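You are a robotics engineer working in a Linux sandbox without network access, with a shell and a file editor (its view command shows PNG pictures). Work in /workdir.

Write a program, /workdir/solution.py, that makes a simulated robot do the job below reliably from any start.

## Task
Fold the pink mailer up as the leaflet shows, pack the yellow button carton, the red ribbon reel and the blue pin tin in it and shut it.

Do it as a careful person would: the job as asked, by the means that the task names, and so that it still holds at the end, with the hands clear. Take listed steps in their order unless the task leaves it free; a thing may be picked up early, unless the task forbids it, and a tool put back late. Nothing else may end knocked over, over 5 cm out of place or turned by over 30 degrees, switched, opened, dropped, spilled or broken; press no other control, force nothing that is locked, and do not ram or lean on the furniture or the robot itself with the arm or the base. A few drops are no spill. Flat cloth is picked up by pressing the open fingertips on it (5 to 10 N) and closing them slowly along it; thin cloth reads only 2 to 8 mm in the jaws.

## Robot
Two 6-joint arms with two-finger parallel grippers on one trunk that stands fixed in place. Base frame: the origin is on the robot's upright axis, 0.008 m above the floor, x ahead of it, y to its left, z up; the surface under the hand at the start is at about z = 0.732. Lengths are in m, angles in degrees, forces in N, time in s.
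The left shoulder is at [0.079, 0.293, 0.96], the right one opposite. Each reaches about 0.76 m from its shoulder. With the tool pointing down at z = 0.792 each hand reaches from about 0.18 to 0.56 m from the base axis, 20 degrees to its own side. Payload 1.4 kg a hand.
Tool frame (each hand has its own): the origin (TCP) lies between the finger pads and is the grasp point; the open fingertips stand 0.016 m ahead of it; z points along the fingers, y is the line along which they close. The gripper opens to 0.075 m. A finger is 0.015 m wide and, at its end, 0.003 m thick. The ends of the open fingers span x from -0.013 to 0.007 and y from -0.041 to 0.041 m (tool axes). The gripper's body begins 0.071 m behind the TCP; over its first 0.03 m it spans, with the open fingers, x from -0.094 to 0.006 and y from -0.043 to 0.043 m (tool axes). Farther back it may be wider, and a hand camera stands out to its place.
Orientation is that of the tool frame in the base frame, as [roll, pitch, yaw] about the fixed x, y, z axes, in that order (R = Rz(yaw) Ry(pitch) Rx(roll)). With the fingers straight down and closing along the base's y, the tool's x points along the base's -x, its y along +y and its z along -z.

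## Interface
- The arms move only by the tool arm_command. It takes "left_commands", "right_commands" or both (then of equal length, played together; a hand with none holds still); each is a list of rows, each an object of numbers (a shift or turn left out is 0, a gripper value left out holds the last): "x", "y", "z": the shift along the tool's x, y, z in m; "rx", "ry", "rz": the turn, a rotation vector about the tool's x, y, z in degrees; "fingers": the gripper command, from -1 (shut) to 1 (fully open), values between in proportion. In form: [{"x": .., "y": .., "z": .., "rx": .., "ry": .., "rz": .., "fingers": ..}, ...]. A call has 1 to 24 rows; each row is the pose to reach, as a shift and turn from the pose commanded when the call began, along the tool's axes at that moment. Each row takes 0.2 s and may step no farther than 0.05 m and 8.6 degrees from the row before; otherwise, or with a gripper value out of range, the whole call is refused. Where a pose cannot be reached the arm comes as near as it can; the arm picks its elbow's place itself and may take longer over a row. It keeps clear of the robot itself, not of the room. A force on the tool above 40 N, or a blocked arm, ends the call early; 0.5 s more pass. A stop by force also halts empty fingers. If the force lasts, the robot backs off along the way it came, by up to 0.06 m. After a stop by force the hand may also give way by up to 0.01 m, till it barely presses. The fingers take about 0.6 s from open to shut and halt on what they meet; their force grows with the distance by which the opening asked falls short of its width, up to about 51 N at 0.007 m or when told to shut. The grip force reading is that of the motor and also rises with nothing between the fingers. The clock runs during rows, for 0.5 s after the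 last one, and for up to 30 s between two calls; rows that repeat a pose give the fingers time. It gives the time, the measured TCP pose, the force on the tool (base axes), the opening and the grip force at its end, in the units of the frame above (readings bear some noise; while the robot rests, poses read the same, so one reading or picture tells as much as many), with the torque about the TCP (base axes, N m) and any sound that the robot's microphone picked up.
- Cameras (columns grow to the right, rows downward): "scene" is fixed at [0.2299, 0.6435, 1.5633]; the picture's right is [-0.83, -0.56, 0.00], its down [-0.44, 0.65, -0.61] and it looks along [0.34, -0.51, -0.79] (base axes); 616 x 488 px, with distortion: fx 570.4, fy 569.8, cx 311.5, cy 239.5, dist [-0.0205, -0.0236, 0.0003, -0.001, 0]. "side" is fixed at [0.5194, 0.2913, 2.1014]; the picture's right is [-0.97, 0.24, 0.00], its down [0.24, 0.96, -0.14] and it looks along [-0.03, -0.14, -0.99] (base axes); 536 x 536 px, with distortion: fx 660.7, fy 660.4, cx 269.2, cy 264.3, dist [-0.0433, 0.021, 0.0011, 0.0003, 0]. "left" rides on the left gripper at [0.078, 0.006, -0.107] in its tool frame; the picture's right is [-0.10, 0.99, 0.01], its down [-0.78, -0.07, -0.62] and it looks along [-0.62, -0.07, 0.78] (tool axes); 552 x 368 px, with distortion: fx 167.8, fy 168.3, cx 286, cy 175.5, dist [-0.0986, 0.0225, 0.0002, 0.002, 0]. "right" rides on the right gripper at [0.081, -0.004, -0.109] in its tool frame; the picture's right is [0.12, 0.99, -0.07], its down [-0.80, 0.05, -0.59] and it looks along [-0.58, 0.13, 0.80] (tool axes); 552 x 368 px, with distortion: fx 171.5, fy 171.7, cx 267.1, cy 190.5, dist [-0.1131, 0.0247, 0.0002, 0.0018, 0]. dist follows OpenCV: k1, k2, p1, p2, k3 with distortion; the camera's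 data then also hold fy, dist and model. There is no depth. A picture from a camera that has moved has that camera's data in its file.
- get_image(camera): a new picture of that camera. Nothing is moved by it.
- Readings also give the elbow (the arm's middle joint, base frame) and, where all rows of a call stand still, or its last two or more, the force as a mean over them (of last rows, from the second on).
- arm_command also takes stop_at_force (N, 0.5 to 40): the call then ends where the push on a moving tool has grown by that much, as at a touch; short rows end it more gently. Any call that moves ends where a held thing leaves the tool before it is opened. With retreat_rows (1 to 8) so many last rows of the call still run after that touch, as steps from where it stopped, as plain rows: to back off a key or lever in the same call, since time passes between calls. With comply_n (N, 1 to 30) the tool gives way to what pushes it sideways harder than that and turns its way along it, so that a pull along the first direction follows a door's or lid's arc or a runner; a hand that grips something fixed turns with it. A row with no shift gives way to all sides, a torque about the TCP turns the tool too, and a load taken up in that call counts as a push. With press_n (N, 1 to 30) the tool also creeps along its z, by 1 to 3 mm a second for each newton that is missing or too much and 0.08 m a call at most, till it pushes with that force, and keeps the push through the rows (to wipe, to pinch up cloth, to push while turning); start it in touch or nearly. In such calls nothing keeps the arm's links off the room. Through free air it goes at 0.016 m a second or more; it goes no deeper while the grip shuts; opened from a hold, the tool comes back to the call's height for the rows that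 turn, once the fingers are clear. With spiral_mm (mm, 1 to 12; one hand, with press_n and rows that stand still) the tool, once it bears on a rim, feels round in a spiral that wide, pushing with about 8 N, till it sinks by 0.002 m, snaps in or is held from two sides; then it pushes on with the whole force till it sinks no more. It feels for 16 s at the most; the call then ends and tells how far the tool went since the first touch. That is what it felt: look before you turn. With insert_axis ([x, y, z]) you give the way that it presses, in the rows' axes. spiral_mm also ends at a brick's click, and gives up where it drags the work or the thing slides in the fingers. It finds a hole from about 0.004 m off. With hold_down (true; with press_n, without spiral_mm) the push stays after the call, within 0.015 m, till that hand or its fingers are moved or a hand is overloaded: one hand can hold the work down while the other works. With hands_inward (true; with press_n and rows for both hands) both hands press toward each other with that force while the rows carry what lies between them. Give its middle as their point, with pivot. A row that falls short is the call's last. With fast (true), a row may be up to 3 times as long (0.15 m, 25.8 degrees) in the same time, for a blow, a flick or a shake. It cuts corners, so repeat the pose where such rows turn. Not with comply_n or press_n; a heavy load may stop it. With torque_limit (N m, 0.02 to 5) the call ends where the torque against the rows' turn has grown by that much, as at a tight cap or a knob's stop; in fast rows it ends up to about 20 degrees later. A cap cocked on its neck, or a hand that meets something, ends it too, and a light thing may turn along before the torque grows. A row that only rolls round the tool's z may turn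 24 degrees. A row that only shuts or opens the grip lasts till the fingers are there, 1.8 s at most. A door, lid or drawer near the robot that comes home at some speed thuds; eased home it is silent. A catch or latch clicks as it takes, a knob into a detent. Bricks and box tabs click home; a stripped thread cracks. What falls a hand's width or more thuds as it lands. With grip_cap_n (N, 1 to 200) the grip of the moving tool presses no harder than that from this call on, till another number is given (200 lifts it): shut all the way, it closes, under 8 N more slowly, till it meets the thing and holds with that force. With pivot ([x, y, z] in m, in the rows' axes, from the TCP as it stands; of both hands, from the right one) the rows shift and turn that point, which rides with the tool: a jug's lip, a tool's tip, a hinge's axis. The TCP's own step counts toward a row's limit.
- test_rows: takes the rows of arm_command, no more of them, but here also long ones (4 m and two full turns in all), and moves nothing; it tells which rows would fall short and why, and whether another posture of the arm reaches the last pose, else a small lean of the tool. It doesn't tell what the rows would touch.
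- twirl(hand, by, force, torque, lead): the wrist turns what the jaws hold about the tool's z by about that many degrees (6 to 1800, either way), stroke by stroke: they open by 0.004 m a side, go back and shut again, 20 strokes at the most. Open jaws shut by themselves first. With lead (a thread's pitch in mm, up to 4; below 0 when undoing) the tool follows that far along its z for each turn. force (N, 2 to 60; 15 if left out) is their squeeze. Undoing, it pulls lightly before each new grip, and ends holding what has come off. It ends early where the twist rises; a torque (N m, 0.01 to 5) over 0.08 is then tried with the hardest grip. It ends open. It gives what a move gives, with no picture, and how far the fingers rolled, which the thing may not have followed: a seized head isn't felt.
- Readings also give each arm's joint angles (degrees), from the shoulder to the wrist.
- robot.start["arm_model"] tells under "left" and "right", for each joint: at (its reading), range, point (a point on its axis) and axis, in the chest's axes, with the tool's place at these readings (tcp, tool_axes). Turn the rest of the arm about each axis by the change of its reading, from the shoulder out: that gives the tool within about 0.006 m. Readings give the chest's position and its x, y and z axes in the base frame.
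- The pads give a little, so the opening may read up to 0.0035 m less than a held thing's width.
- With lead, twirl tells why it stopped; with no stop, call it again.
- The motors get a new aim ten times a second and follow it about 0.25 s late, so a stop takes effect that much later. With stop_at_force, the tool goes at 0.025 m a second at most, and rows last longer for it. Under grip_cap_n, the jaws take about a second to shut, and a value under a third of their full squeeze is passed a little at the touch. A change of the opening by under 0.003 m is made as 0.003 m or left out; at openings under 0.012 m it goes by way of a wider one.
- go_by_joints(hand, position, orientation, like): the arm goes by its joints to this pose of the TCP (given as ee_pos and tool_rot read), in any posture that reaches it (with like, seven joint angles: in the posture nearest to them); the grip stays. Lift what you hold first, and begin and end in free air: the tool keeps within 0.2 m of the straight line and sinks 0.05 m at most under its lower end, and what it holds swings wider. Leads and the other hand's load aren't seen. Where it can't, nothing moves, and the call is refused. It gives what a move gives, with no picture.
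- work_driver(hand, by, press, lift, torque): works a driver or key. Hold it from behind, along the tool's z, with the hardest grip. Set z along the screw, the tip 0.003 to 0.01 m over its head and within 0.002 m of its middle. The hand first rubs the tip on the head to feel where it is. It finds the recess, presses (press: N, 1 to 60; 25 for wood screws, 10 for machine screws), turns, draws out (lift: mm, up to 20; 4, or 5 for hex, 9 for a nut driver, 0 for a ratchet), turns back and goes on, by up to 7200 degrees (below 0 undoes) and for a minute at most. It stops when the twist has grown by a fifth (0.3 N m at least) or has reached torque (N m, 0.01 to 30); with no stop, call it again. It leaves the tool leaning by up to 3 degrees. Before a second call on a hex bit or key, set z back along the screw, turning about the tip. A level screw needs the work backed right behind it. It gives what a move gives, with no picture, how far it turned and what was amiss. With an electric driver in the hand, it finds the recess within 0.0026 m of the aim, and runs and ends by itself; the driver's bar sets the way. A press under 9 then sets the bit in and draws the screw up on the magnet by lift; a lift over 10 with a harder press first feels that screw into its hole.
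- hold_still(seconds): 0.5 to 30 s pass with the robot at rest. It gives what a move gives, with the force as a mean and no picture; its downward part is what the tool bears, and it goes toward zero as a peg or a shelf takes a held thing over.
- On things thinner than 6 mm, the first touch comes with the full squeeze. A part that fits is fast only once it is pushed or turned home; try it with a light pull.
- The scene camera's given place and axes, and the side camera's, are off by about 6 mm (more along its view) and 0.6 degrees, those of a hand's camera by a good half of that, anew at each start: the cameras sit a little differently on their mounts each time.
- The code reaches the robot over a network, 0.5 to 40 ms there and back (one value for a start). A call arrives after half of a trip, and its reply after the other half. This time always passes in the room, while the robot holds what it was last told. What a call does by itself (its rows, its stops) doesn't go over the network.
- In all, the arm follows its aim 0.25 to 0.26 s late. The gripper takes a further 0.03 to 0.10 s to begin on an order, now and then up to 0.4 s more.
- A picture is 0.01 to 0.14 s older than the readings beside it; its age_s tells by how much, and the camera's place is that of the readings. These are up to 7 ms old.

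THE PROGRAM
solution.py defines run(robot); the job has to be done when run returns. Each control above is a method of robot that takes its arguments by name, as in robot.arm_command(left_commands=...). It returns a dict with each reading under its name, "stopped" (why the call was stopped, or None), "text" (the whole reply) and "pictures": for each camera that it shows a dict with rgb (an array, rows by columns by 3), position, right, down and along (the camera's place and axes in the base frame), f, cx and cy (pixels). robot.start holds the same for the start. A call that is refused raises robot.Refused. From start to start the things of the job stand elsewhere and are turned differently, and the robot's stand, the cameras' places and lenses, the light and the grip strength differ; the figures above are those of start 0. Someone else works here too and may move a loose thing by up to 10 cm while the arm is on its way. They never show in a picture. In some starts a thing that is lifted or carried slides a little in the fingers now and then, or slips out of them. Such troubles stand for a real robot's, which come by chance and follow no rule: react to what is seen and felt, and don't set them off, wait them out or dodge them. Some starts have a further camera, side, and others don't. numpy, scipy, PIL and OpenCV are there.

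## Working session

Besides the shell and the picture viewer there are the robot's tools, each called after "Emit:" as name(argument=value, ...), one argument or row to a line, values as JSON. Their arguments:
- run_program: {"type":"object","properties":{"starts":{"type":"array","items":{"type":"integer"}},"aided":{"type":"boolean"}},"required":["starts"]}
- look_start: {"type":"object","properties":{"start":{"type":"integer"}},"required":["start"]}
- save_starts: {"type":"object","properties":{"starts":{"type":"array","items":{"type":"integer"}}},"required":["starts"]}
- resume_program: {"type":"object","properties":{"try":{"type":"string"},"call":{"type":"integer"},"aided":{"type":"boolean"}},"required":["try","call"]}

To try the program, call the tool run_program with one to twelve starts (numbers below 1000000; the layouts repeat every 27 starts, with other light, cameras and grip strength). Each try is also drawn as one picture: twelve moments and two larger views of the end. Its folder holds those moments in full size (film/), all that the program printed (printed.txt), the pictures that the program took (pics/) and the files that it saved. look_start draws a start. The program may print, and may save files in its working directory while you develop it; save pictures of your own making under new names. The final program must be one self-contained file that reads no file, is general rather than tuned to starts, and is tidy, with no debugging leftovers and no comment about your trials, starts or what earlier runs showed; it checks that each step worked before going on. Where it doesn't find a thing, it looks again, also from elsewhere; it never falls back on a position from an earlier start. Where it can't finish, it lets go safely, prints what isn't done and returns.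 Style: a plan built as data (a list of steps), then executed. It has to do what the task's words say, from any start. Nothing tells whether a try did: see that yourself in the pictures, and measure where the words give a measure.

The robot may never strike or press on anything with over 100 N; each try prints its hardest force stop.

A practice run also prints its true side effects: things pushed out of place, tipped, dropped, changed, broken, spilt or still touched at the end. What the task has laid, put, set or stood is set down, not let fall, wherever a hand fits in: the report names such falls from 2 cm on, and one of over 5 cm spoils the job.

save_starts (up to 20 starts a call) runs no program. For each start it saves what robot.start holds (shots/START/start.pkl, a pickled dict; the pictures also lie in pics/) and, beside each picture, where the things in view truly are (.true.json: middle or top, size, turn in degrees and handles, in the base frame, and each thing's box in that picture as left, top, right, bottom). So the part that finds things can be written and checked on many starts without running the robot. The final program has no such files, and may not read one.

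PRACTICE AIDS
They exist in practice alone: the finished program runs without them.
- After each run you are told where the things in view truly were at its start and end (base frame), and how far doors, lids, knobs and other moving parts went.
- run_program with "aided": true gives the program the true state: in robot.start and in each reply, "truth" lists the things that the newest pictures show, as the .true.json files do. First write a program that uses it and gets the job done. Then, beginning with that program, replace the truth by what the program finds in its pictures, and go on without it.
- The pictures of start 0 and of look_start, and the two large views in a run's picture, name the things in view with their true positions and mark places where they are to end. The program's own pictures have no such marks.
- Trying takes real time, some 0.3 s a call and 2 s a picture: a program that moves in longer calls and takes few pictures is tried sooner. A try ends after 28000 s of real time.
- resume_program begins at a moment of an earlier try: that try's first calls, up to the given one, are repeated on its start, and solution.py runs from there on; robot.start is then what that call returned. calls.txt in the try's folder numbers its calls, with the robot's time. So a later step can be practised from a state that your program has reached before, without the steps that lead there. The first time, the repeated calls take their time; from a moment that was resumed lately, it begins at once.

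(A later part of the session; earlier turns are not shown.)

```bash
cd /workdir && cat src/d_vision.py && cat tmp/vt.py
```

```text
from c_mailer import *


# ---------------------------------------------------------------- seeing the mailer

def ramp(value, low, high):
    return np.clip((value - low) / (high - low), 0, 1)


def pinkness(colour):
    red, blue = colour[..., 0], colour[..., 1]
    return ramp(red, .07, .15) * ramp(red, .85, .7) * ramp(blue, -.22, -.12)


def pose_of(picture):
    """A camera's axes and place as its own data give them."""
    left, _, right = np.linalg.svd(np.stack([picture[k] for k in ('right', 'down', 'along')], 1))
    return left @ right, 1000 * np.array(picture['position'])


class View:
    """One picture, with the camera's pose and the rods of the arms that may be in its way.

    Colours are kept as log red/green, log blue/green and a little of the log brightness.
    slack is how far the pose may be off (degrees, millimetres).
    """

    def __init__(self, picture, pose, slack, rods, cast=0):
        self.picture, self.slack, self.rods = picture, slack, rods
        self.axes, self.eye = pose
        red, green, blue = cv2.split(np.log(
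            cv2.GaussianBlur(np.float32(picture['rgb']), (0, 0), .6) + 8))
        self.colour = np.float32(np.dstack([red - green, blue - green, .35 * red]) - cast)

    def project(self, points):
        lens = self.picture
        k1, k2, p1, p2, k3 = lens.get('dist', [0] * 5)
        x, y, depth = np.moveaxis((points - self.eye) @ self.axes, -1, 0)
        x, y = x / np.maximum(depth, 1), y / np.maximum(depth, 1)
        r = np.minimum(x * x + y * y, 9)
        gain = 1 + r * (k1 + r * (k2 + r * k3))
        column = lens['f'] * (x * gain + 2 * p1 * x * y + p2 * (r + 2 * x * x))
        row = lens.get('fy', lens['f']) * (y * gain + p1 * (r + 2 * y * y) + 2 * p2 * x * y)
        sound = (depth > 10) & (r < 9) & (1 + r * (3 * k1 + 5 * k2 * r) > .2)
        return np.where(sound[..., None], np.stack([column, row], -1) + (lens['cx'], lens['cy']), -999)

    def shows(self, pixels):
        return ((pixels > 4) & (pixels < np.array(self.colour.shape[1::-1]) - 5)).all(-1)

    def sample(self, pixels):
        if not pixels.size:
            return np.zeros(pixels.shape[:-1] + (3,))
        return cv2.remap(self.colour, np.float32(pixels), None, cv2.INTER_LINEAR,
                         borderMode=cv2.BORDER_REPLICATE)

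    def hidden(self, points):
        """Which points lie behind an arm, or close beside it."""
        start, end, radius = self.rods
        rays = (points - self.eye)[:, None]
        along = unit(rays)
        offset, span = start - self.eye, end - start
        flat = span - dot(span, along)[..., None] * along
        nearest = offset + np.clip(-dot(offset, flat) / (dot(flat, flat) + 1e-9), 0, 1)[..., None] * span
        depth = np.clip(dot(nearest, along), 0, norm(rays, axis=-1))
        return (norm(nearest - depth[..., None] * along, axis=-1) < radius).any(1)


class Edges:
    """The points on the mailer's edges that a view should show."""

    def __init__(self, view, mailer, among=slice(None)):
        panel, flat, cut = BLANK.panel[among], BLANK.point[among], BLANK.cut[among]
        turns, shifts = (part[panel] for part in mailer.frames())
        point, out = dot(turns, flat[:, None]) + shifts, dot(turns, BLANK.normal[among, None])
        face, ray = turns[..., 2], unit(point - view.eye)
        lift = -HALF_CARD * np.sign(dot(face, ray)) * np.where(cut & (dot(out, ray) < 0), .4, 1)
        flat, point = flat + lift[:, None] * Z, point + lift[:, None] * face
        across = unit(cross(ray, cross(face, out)))
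        across *= np.sign(dot(across, out))[:, None]
        pixel = view.project(point)
        tangent = view.project(point + cross(face, out)) - pixel
        normal = unit(tangent[:, ::-1] * (1, -1))
        scale = dot(view.project(point + across) - pixel, normal)
        normal, scale = normal * np.sign(scale)[:, None], abs(scale) + 1e-6
        behind = mailer.first_hit(view.eye, point + across * (2 + 3 / scale)[:, None])
        keep = view.shows(pixel) & (mailer.first_hit(view.eye, point - 2 * out) == panel)
        crease = abs(dot(mailer.frames()[0][behind, :, 2], face)) < .85
        keep &= (abs(dot(face, ray)) > .12) & (cut | crease | (behind < 0))
        keep[keep] = ~view.hidden(point[keep])
        self.view, self.panel, self.flat, self.pixel = view, panel[keep], flat[keep], pixel[keep]
        self.normal, self.scale, self.outline = normal[keep], scale[keep], behind[keep] < 0
        self.weight = np.minimum(norm(tangent[keep], axis=1), 1)

    def search(self, reach):
        """Where the picture has each edge, within so many pixels, and how clearly (0 to 1)."""
        steps = np.arange(-2 * reach - 6, 2 * reach + 7) / 2
        colour = self.view.sample(self.pixel[:, None] + steps[:, None] * self.normal[:, None])
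        pink, steps = pinkness(colour), steps[5:-5]
        change = norm(colour[:, 6:-4] - colour[:, 4:-6], axis=-1)
        score = change * pink[:, 1:-9] * (1 - self.outline[:, None] * pink[:, 10:])
        best = 1 + (score * (1 - .5 * (steps / (reach + 1)) ** 2))[:, 1:-1].argmax(1)
        rows = np.arange(len(best))
        before, at, after = (change[rows, best + k] for k in (-1, 0, 1))
        fine = np.clip((after - before) / np.maximum(2 * at - before - after, 1e-6), -2, 2) / 4
        return steps[best] + fine, ramp(score[rows, best], .015, .06)


def fit(mailer, views, slack, reaches):
    """Lays the model's edges on those in the views, and moves the cameras within their slack.

    slack: how far x, y, yaw and each fold may be off. Gives the mailer, the share of its outline
    that is borne out, and how firmly the pictures fix the last camera's pose.
    """
    slack = np.r_[slack, np.repeat([view.slack for view in views], 3)]
    moved = np.zeros(len(slack))
    for reach in reaches:
        found = []
        for view in views:
            edges = Edges(view, mailer)
            pixels = int(np.ceil(max(2, reach * np.median(np.r_[edges.scale, .5]))))
            offset, clear = edges.search(pixels)
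            weight = clear * edges.weight * np.where(edges.outline, 1, .4 * (reach <= 4))
            found.append((edges, edges.pixel + offset[:, None] * edges.normal, clear, weight, pixels))
        for _ in range(2):
            firm, pull, borne, whole = np.zeros((len(slack),) * 2), np.zeros(len(slack)), 0, 20
            for i, (edges, seen, clear, weight, pixels) in enumerate(found):
                miss, slope = edge_slopes(mailer, edges, seen)
                rows = np.zeros((len(miss), len(slack)))
                own = slope.shape[1] - 6
                rows[:, np.r_[:own, own + 6 * i:own + 6 * i + 6]] = slope
                weight = .5 * weight / (1 + (miss / (.4 + pixels / 5)) ** 2)
                firm, pull = firm + rows.T * weight @ rows, pull + rows.T @ (weight * miss)
                borne += (edges.weight * edges.outline) @ ((abs(miss) < 2) & (clear > .3))
                whole += edges.weight @ edges.outline
            step = np.linalg.solve(firm * np.outer(slack, slack) + np.eye(len(slack)), pull * slack - moved)
            moved, step = moved + step, step * slack
            folds = {name: angle + more for (name, angle), more in zip(mailer.folds.items(), step[3:])}
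            mailer = Mailer(mailer.origin + (*step[:2], 0), mailer.yaw + step[2], folds)
            for view, change in zip(views, step[own:].reshape(-1, 6)):
                view.axes, view.eye = rotation(change[:3]) @ view.axes, view.eye + change[3:]
    return mailer, borne / whole, firm[-6:, -6:]


def edge_slopes(mailer, edges, seen):
    """How far each edge is from where it is seen, and how it moves with the mailer and the camera."""
    view, (turns, shifts) = edges.view, mailer.frames()
    point = mailer.place(edges.panel, edges.flat)
    pixel = view.project(point)
    slope = np.stack([dot(view.project(point + .1 * e) - pixel, edges.normal) * 10 for e in (X, Y, Z)], 1)
    slope *= view.shows(pixel)[:, None]

    def about(pivot):
        return np.radians(cross(point - pivot, slope))

    folds = [about(turns[i] @ pivot + shifts[i]) @ turns[i] @ axis * BLANK.carries[i, edges.panel]
             for i, (_, pivot, axis) in enumerate(BLANK.creases, 1)]
    return dot(seen - pixel, edges.normal), np.column_stack(
        [slope[:, :2], about(mailer.origin)[:, 2], *folds, -about(view.eye), -slope])


def scan_fold(mailer, views, name, angles):
    """The mailer with that fold at whichever of the angles the views bear out best."""
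    among = np.flatnonzero(BLANK.carries[BLANK.names.index(name), BLANK.panel])
    among = among[::1 + len(among) // 150]

    def support(trial):
        total = 0
        for view in views:
            edges = Edges(view, trial, among)
            offset, clear = edges.search(3)
            total += edges.weight @ (clear * (1 - (offset / 5) ** 2) - .35)
        return total

    return max((mailer.folded({name: float(angle)}) for angle in angles), key=support)


def scan_place(mailer, views, reach, swing):
    """The mailer shifted and turned to where it covers the most pink."""
    panel = BLANK.panel[::7]
    shape = replace(mailer, origin=0 * Z, yaw=0).place(panel, (BLANK.point - 5 * BLANK.normal)[::7])
    steps = np.arange(-reach, reach + 1, 12)
    origins = mailer.origin + np.array(list(product(steps, steps, [0])))
    best = []
    for yaw in mailer.yaw + np.arange(-swing, swing + 1, 6):
        points = origins[:, None] + shape @ rot(Z, yaw).T
        score = 0
        for view in views:
            pixels = view.project(points)
            colour = view.sample(pixels)
            grey = abs(colour[..., :2]).max(-1) < .1
            score = score + np.where(grey | ~view.shows(pixels), .6, pinkness(colour)).sum(1)
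        best.append((score.max(), yaw, origins[score.argmax()]))
    _, yaw, origin = max(best, key=lambda trial: trial[0])
    return replace(mailer, origin=origin, yaw=yaw)
import sys,pickle,time; sys.path[:0]=['/workdir/src','/workdir/tmp']
from d_vision import *
np.set_printoptions(precision=1,suppress=True,linewidth=200)
def rods(arms,own):
    out=[]
    for h,(p,R,pts,axs,gap) in arms.items():
        p=p+16*R[:,2]; L=[((0,s*(gap/2+2),0),(x,s*(gap/2+9),-87),9) for s in(-1,1) for x in(0,-20,-40,-60)]+[((x,-30,-104),(x,30,-104),26) for x in(-14,-44,-74)]+[((-44,0,-117),(-44,0,-200),36)]
        if h!=own: L+=[((0,0,-138),(85,0,-138),12),((88,0,-135),(88,0,-134),30)]
        out+=[(p+R@a,p+R@b,r) for a,b,r in L]+[(pts[4]-40*axs[4],pts[4]+30*axs[4],42),(pts[3],pts[4]+20*axs[4],42),(pts[2],pts[3],42),(pts[1],pts[2],55)]
    return [np.array(c,float) for c in zip(*out)]
def draw(view,m):
    im=cv2.resize(view.picture['rgb'][...,::-1],None,fx=2,fy=2,interpolation=cv2.INTER_CUBIC); e=Edges(view,m); o,c=e.search(2)
    for q,s,k in zip(e.pixel,e.outline,c): cv2.circle(im,(int(q[0]*2+1),int(q[1]*2+1)),1,((255,0,0) if s else (0,160,0)) if k>.3 else (0,255,255),-1)
    if len(e.pixel): x,y=np.clip(np.median(e.pixel,0)*2-260,0,np.array(im.shape[1::-1])-520).astype(int)
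    else: x=y=0
    return im[y:y+520,x:x+520]
if __name__=='__main__':
    D=pickle.load(open('/workdir/tmp/folded.pkl','rb'))
    s,out=pickle.load(open('/workdir/runs/005_start7/out.pkl','rb')); T={t['name']:t for t in s['truth']}['pink mailer']; m0=Mailer(np.array(T['centre'])*1000,T['yaw']+90)
    NO=[np.zeros((1,3)),np.ones((1,3)),np.zeros(1)]; fixed={}
    for n,c in out[1]['fixed'].items():
        v=View(c,pose_of(c),(1,10),NO); t=time.time(); _,q,_=fit(m0,[v],np.zeros(19),(25,15,8,4,2,2)); fixed[n]=(v.axes,v.eye); print(n,q,turn(v.axes@pose_of(c)[0].T),v.eye-pose_of(c)[1],time.time()-t)
    rng=np.random.default_rng(0); ims=[]
    for d in D[16:]:
        true=Mailer(d['c'],d['yaw']).folded(d['ang']); row=[]
        for cams in(('scene','side','left','right'),('scene','left','right'),('left','right')):
            V=[View(d['pics'][n][0],fixed.get(n,d['pics'][n][1:]),(.02,.3) if n in fixed else (.4,1.2),rods(d['arms'],n)) for n in cams]
            m=replace(true,origin=true.origin+np.r_[rng.normal(0,5,2),0],yaw=true.yaw+rng.normal(0,2)); t=time.time()
            m,q,_=fit(m,V,np.r_[10,10,5,[3]*16],(16,10,6,4,2)); da={k:m.folds[k]-true.folds[k] for k in m.folds}; k=max(da,key=lambda k:abs(da[k]))
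            row.append('%4.1f %4.1f %4.1f q%.2f %-15s%3.0f'%(*(m.origin-true.origin)[:2],m.yaw-true.yaw,q,k,da[k]))
            if len(cams)==4 and d['tag'] in sys.argv: ims.append(np.hstack([draw(v,m) for v in V if v.picture is not d['pics']['side'][0]]))
        print(d['tag'],' | '.join(row),'%.1fs'%(time.time()-t))
    if ims: cv2.imwrite('/workdir/tmp/a.png',np.vstack(ims))
```

```bash
cd /workdir && cat dev/kin.py dev/arm.py
```

```text
import numpy as np
from scipy.spatial.transform import Rotation as Rot
def Rm(rpy): return Rot.from_euler('xyz',rpy,degrees=True).as_matrix()
def rpy(R): return Rot.from_matrix(R).as_euler('xyz',degrees=True).tolist()
def rot(axis,deg):
    a=np.asarray(axis,float); a=a/np.linalg.norm(a); t=np.radians(deg)
    K=np.array([[0,-a[2],a[1]],[a[2],0,-a[0]],[-a[1],a[0],0]])
    return np.eye(3)+np.sin(t)*K+(1-np.cos(t))*K@K
class Kin:
    def __init__(s,start,side):
        m=start['arm_model'][side]; ix=[0,1,3,4,5,6]
        C=np.array(start['chest axes']).T; c=np.array(start['chest position'])
        s.at=np.array(m['at'])[ix]; s.rng=np.array(m['range'])[ix]
        s.pt=np.array(m['point'])[ix]@C.T+c; s.ax=np.array(m['axis'])[ix]@C.T
        s.tcp=C@m['tcp']+c; s.R=Rm(start[side+'_tool_rot'])
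    def fk(s,q,full=False):
        R=np.eye(3);t=np.zeros(3);pts=[];axs=[]
        for i in range(6):
            pts.append(R@s.pt[i]+t);axs.append(R@s.ax[i])
            Q=rot(s.ax[i],q[i]-s.at[i]); t=t+R@(s.pt[i]-Q@s.pt[i]); R=R@Q
        p=R@s.tcp+t
        if full: return p,R@s.R,np.array(pts),np.array(axs)
        return p,R@s.R
    def ik(s,p,R,q=None,n=40):
        q=np.array(s.at if q is None else q,float)
        for _ in range(n):
            pp,RR,pts,axs=s.fk(q,True)
            e=np.r_[p-pp,0.2*Rot.from_matrix(R@RR.T).as_rotvec()]
            if np.linalg.norm(e)<2e-4: break
            J=np.r_[np.cross(axs,pp-pts).T,0.2*axs.T]
            d=np.degrees(np.linalg.solve(J.T@J+1e-4*np.eye(6),J.T@e)); d*=min(1,25/np.abs(d).max())
            q=np.clip(q+d,s.rng[:,0],s.rng[:,1])
        return q,np.linalg.norm(e)
import numpy as np, cv2
from scipy.spatial.transform import Rotation as Rot
from kin import rot, Rm, rpy
from model import *
X,Y,Z=np.eye(3)
JOINTS=[0,1,3,4,5,6]
TIP=np.array([0,0,0.016])
FRICTION=np.array([.48,.48,.5,1.05,1.05,.78]); LOADED=np.array([0,.135,.13,.22,.1,0]); DROOP=np.array([0,.033,.027,.06,.2,0]); MASS=np.array([1.3,.9,.46,.36,.6])
RUN_UP=np.array([.4,.4,.4,.8,.8,.8])
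LAG=np.array([0,0,0,0.8,0.6,0.6])
def rv(w): 
    n=np.linalg.norm(w); return rot(w,n) if n>1e-9 else np.eye(3)
def turn(R): return Rot.from_matrix(R).as_rotvec(degrees=True)
# offsets 0:6, play 6:12, shift 12:15, tilt 15:18, links 18:23, lateral 23:25, warp 25:34, sag 34:37, mount 37:43
PRIOR=np.r_[[0]*6,-.2,-.06,-.05,-.08,-.16,-.05,0,0,0,0,-.7,0,[0]*5,0,0,[0]*9,0,0,0,[0]*6].astype(float)
SPREAD=np.r_[1,1,1,3,3,3,[.05]*6,10,10,10,.5,.5,1,6,2,2,2,2,2,2,[1]*9,.1,.1,.3,3,3,4,.4,.4,.4].astype(float)
class Arm:
    def __init__(s,start,side):
        m=start['arm_model'][side]; s.side=side
        C=np.array(start['chest axes']).T; c=np.array(start['chest position'])
        s.at=np.array(m['at'])[JOINTS]; s.rng=np.array(m['range'])[JOINTS]
        s.pt=np.array(m['point'])[JOINTS]@C.T+c; s.ax=np.array(m['axis'])[JOINTS]@C.T
        s.ax/=np.linalg.norm(s.ax,axis=1)[:,None]
        s.K=np.array([np.cross(np.eye(3),a) for a in s.ax]); s.K2=s.K@s.K
        s.tcp=C@m['tcp']+c; s.R0=Rm(start[side+'_tool_rot'])
        s.cal=PRIOR.copy(); s.cal[15:18]=0
        s.sent=(np.array(start[side+'_ee_pos']),s.R0); s.goal=s.at.copy(); s.push=np.zeros(6); s.bias=np.zeros(6); s.q=s.at.copy(); s.gap=75
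    def chain(s,q):
        t=np.radians(q-s.at)[:,None,None]; Q=np.eye(3)+np.sin(t)*s.K+(1-np.cos(t))*s.K2
        R=np.eye(3);t=np.zeros(3);pts=np.empty((6,3));axs=np.empty((6,3))
        for i in range(6):
            pts[i]=R@s.pt[i]+t; axs[i]=R@s.ax[i]; R=R@Q[i]; t=pts[i]-R@s.pt[i]
        return R@s.tcp+t,R@s.R0,pts,axs
    def true(s,q,drive=0,cal=None):
        c=s.cal if cal is None else cal
        p,R,pts,axs=s.chain(q+c[:6]+c[6:12]*drive)
        d=np.diff(pts,axis=0); d/=np.linalg.norm(d,axis=1)[:,None]
        p=p+1e-3*(c[18:23]@d+c[23:25]@axs[[1,4]]+10*(p-[.38,.1,.82])@c[25:34].reshape(3,3))
        T=rv(c[15:18]); mid=np.array([.38,.1,.82])
        return T@(p-mid)+mid+1e-3*c[12:15],T@R,pts,axs
    def solve(s,p,R,q=None,fk=None,n=30):
        """joint angles for a pose; at a joint's limit the fingertip keeps its place and the hand's lean gives way"""
        lo,hi=s.rng[:,0]+6,s.rng[:,1]-6; q=np.clip(s.goal if q is None else q,lo,hi); fk=fk or s.true; p=p+R@TIP
        for _ in range(n):
            pp,RR,pts,axs=fk(q); pp=pp+RR@TIP
            e=np.r_[p-pp,0.02*np.radians(turn(R@RR.T))]; J=np.r_[np.cross(axs,pp-pts).T,0.02*axs.T]; free=np.ones(6,bool)
            for _ in range(3):
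                d=np.degrees(np.linalg.solve((J*free).T@(J*free)+(1e-6+.1*e@e)*np.eye(6),(J*free).T@e)); stuck=(q<=lo)&(d<0)|(q>=hi)&(d>0)
                if not stuck.any(): break
                free&=~stuck
            big=np.abs(d).max(); q=np.clip(q+d*min(1,25/max(big,1e-9)),lo,hi)
            if big<.05: break
        return q,np.linalg.norm(e)
    def lead(s,q,push):
        p,R,pts,axs=s.chain(q); com=np.r_[(pts[1:5]+pts[2:6])/2,[pts[5]+.04*R[:,2]]]
        t=np.array([9.81*MASS[max(j-1,0):]@np.cross(Z,com[max(j-1,0):]-pts[j])@axs[j] for j in range(6)])
        return push*(FRICTION+LOADED*abs(t)-s.cal[6:12])-DROOP*t
    def tip(s):
        p,R=s.true(s.q,s.push)[:2]; return p+R@TIP,R
    def aim(s):
        p,R=s.true(s.goal)[:2]; return p+R@TIP,R
STIFFNESS=np.radians([80,80,80,10,10,10.])
class Way:
    def __init__(s,p,R,gap=0,force=(0,0,0),torque=(0,0,0)): s.torque=np.array(torque,float); s.p=np.array(p,float); s.R=R; s.gap=gap; s.force=np.array(force,float)
    def but(s,shift=0,**k): return Way(**{**s.__dict__,'p':s.p+shift,**k})
class Rig:
    def __init__(s,robot):
        s.robot=robot; s.arm={h:Arm(robot.start,h) for h in('left','right')}; s.take(robot.start); s.origin=np.zeros(3); s.axes=np.eye(3)
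        for a in s.arm.values(): a.load=np.zeros(6); a.step=0*a.load
    def take(s,o):
        s.last=o
        for h,a in s.arm.items():
            a.read=(np.array(o[h+'_ee_pos']),Rm(o[h+'_tool_rot'])); a.q=np.array(o[h+'_joint angles'])[JOINTS]
            a.force=np.array(o[h+'_wrist_force']); a.width=o[h+'_grip_width']*1000
    def play(s,tracks,**kw):
        """tracks: hand -> list of (joint angles, gap, extra angles that bear the load)"""
        n=max(map(len,tracks.values()))
        for k in range(0,n,24):
            cmds={}
            for h,tr in tracks.items():
                a=s.arm[h]; p0,R0=a.sent; rows=[]
                for i in range(k,min(n,k+24)):
                    q,a.gap,a.load=tr[min(i,len(tr)-1)]
                    a.push=np.clip(a.push+(q-a.goal)/0.15,-1,1); a.goal=q
                    nxt=tr[i+1][0]-q if i+1<min(len(tr),k+24) else 0*q
                    p,R=a.chain(np.clip(q+a.load+a.lead(q,a.push)+LAG*nxt,a.rng[:,0]+.5,a.rng[:,1]-.5))[:2]; a.sent=(p,R)
                    rows.append(dict(zip(('x','y','z','rx','ry','rz','fingers'),np.r_[R0.T@(p-p0),turn(R0.T@R),np.clip(a.gap/37.5-1,-1,1)].tolist())))
                cmds[h+'_commands']=rows
            o=s.robot.arm_command(**cmds,fast=True,**kw); s.take(o)
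            extra={k:v for k,v in o.items() if k not in s.robot.start and 'allow a turn' not in k and 'mean force' not in k and k!='stops so far'}
            if extra: s.log('EXTRA',extra)
            if o['stopped'] and 'left the tool' in o['stopped']:
                row=k+int(o['stopped'].split()[3])
                for a in s.arm.values(): a.sent=a.read
                return s.play({h:tracks[h][min(row,len(tracks[h]))-1:] if h in tracks else [(a.goal,a.gap,a.load)] for h,a in s.arm.items()})
            if o['stopped']:
                s.log('STOPPED',o['stopped'])
                for h in tracks:
                    a=s.arm[h]; a.sent=a.read; a.goal=a.q.copy(); a.push*=0; a.load=0*a.load; a.bias*=0
                return False
        return True
    def world(s,w): return s.origin+s.axes@w.p/1000,s.axes@w.R
    def tip(s,h): return (s.arm[h].tip()[0]-s.origin)@s.axes*1000
    def track(s,h,ways,speed=50,spin=35):
        a=s.arm[h]; p0,R0=a.aim(); g0=a.gap; l0=a.load; q=a.goal; tr=[]
        for w in ways:
            p,R=s.world(w); t=turn(R@R0.T); qs=[]
            n=int(max(np.linalg.norm(p-p0)*1000/speed,np.linalg.norm(t)/spin,abs(w.gap-g0)/100)/0.2+0.999) or 1
            for f in np.arange(1,n+1)/n:
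                Rt=rv(t*f)@R0; q,e=a.solve(p0+f*(p-p0)-Rt@TIP,Rt,q); qs.append((q,f))
                if e>0.01: raise RuntimeError(f'UNREACHABLE {h} {e} {q.round()}')
            pts,axs=a.chain(q)[2:]; l=(np.cross(axs,p-pts)@(s.axes@w.force)+axs@(s.axes@w.torque))/STIFFNESS+a.bias
            tr+=[(q,g0+f*(w.gap-g0),l0+f*(l-l0)) for q,f in qs]; p0,R0,g0,l0=p,R,w.gap,l
        a.way=w; return tr
    def move(s,speed=50,spin=35,keep=False,grip=None,**hands):
        for h in hands: s.arm[h].bias=s.arm[h].bias*keep
        return s.play({h:s.track(h,w if isinstance(w,list) else [w],speed,spin) for h,w in hands.items()},**({'grip_cap_n':grip} if grip else {}))
    def settle(s,h,ignore=None,tol=1.5,tries=3,limit=6):
        """nudge the joints until the fingertip is where it was sent"""
        a=s.arm[h]
        for _ in range(tries):
            p,R=a.aim(); e=p-a.tip()[0]; n=np.zeros(3) if ignore is None else s.axes@ignore
            if np.linalg.norm(e-n*(e@n))*1000<tol: return True
            d=a.solve(p-n*(e@n)-R@TIP,R)[0]-a.q-a.cal[6:12]*a.push; d[abs(d)<.12]=0
            bias=np.clip(a.bias+d,-limit*np.array([.3,.3,.3,1.3,1,.6]),limit*np.array([.3,.3,.3,1.3,1,.6])); a.push=np.clip(a.push+d/.15,-1,1)
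            load=a.load+bias-a.bias; a.bias=bias; s.play({h:[(a.goal,a.gap,load)]})
        return False
    def creep(s,h,w,part=.35):
        '''come to a pose with every joint running one way, and take out the lag that shows on the way'''
        a=s.arm[h]; p,R=s.world(w); end,e=a.solve(p-R@TIP,R); d=end-a.goal; a.way=w
        if e>0.01: raise RuntimeError(f'UNREACHABLE creep {h} {e} {end.round()}')
        short=lambda f,k:end-np.sign(d)*np.maximum(abs(d)*f,k*RUN_UP)
        s.play({h:[(q,w.gap,0*d) for q in np.r_[np.linspace(a.goal,short(1,2.5),3)[1:],np.linspace(short(1,2.5),short(part,1),6)[1:]]]})
        a.bias=a.goal-a.q-a.cal[6:12]*a.push
        s.play({h:[(q,w.gap,a.bias*f) for q,f in zip(np.linspace(a.goal,end,5)[1:],(.25,.5,.75,1))]})
    def follow(s,h,ways,limit=12,tol=5,speed=60,grip=None):
        '''go from pose to pose against a load, leaning in by as much as the tip lags; False where that takes over limit newtons'''
        a=s.arm[h]
        for w in ways:
            for _ in range(4):
                s.move(speed,keep=True,grip=grip,**{h:w}); lag=a.goal-a.q-a.cal[6:12]*a.push; p=a.tip()[0]; pts,axs=a.chain(a.q)[2:]
                J=np.c_[np.cross(axs,p-pts),.05*axs]; a.effort=np.linalg.lstsq(J/STIFFNESS[:,None],a.load+lag,rcond=.02)[0][:3]@s.axes
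                if np.linalg.norm(a.effort)>limit: return False
                a.bias=a.bias+.6*lag
                if np.linalg.norm(a.aim()[0]-p)*1000<tol: break
        return True
    def press(s,h,w,force):
        s.move(**{h:[w]+[w.but(force=-force*f*Z) for f in(.3,.65,1)]}); a=s.arm[h]; a.push*=0; s.play({h:[(a.goal,a.gap,a.load)]})
    def swing_track(s,h,w):
        a=s.arm[h]; p,R=s.world(w); q,e=min((a.solve(p-R@TIP,R,np.r_[a.at[:5],r],n=50) for r in (0,-90,90)),key=lambda r:r[1])
        if e>0.01: raise RuntimeError(f'UNREACHABLE swing {h} {e} {q.round()}')
        n=int(np.max(np.abs(q-a.goal)/[6,6,6,7,7,9]))+2; a.bias=0*a.bias; a.way=w
        return [(a.goal+(q-a.goal)*t,a.gap+(w.gap-a.gap)*t,a.load*(1-t)) for t in (1-np.cos(np.pi*np.arange(1,n+1)/n))/2]
    def swing(s,**hands): return s.play({h:s.swing_track(h,w) for h,w in hands.items()})
    def wait(s,t): s.take(s.robot.hold_still(seconds=t))
    def log(s,*a): print(*a,file=open('log.txt','a'))
def calibrate(a,obs):
    """obs: (q, drive, camera R and p in the tool, seen R, seen p, weight)"""
    def res(c):
        r=[(c-PRIOR)/SPREAD]
        for q,drive,Rc,pc,Rs,ps,W in obs:
            p,R=a.true(q,drive,c)[:2]
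            r.append(W@np.r_[np.radians(turn(R@rv(c[40:43])@Rc@Rs.T)),p+R@(pc+1e-3*c[37:40])-ps])
        return np.concatenate(r)
    c=a.cal.copy()
    for _ in range(3):
        r=res(c); J=np.stack([(res(c+1e-3*e)-r)/1e-3 for e in np.eye(len(c))],1); c-=np.linalg.lstsq(J,r,rcond=None)[0]
    a.cal=c; return np.sqrt(np.mean(res(c)**2))
```

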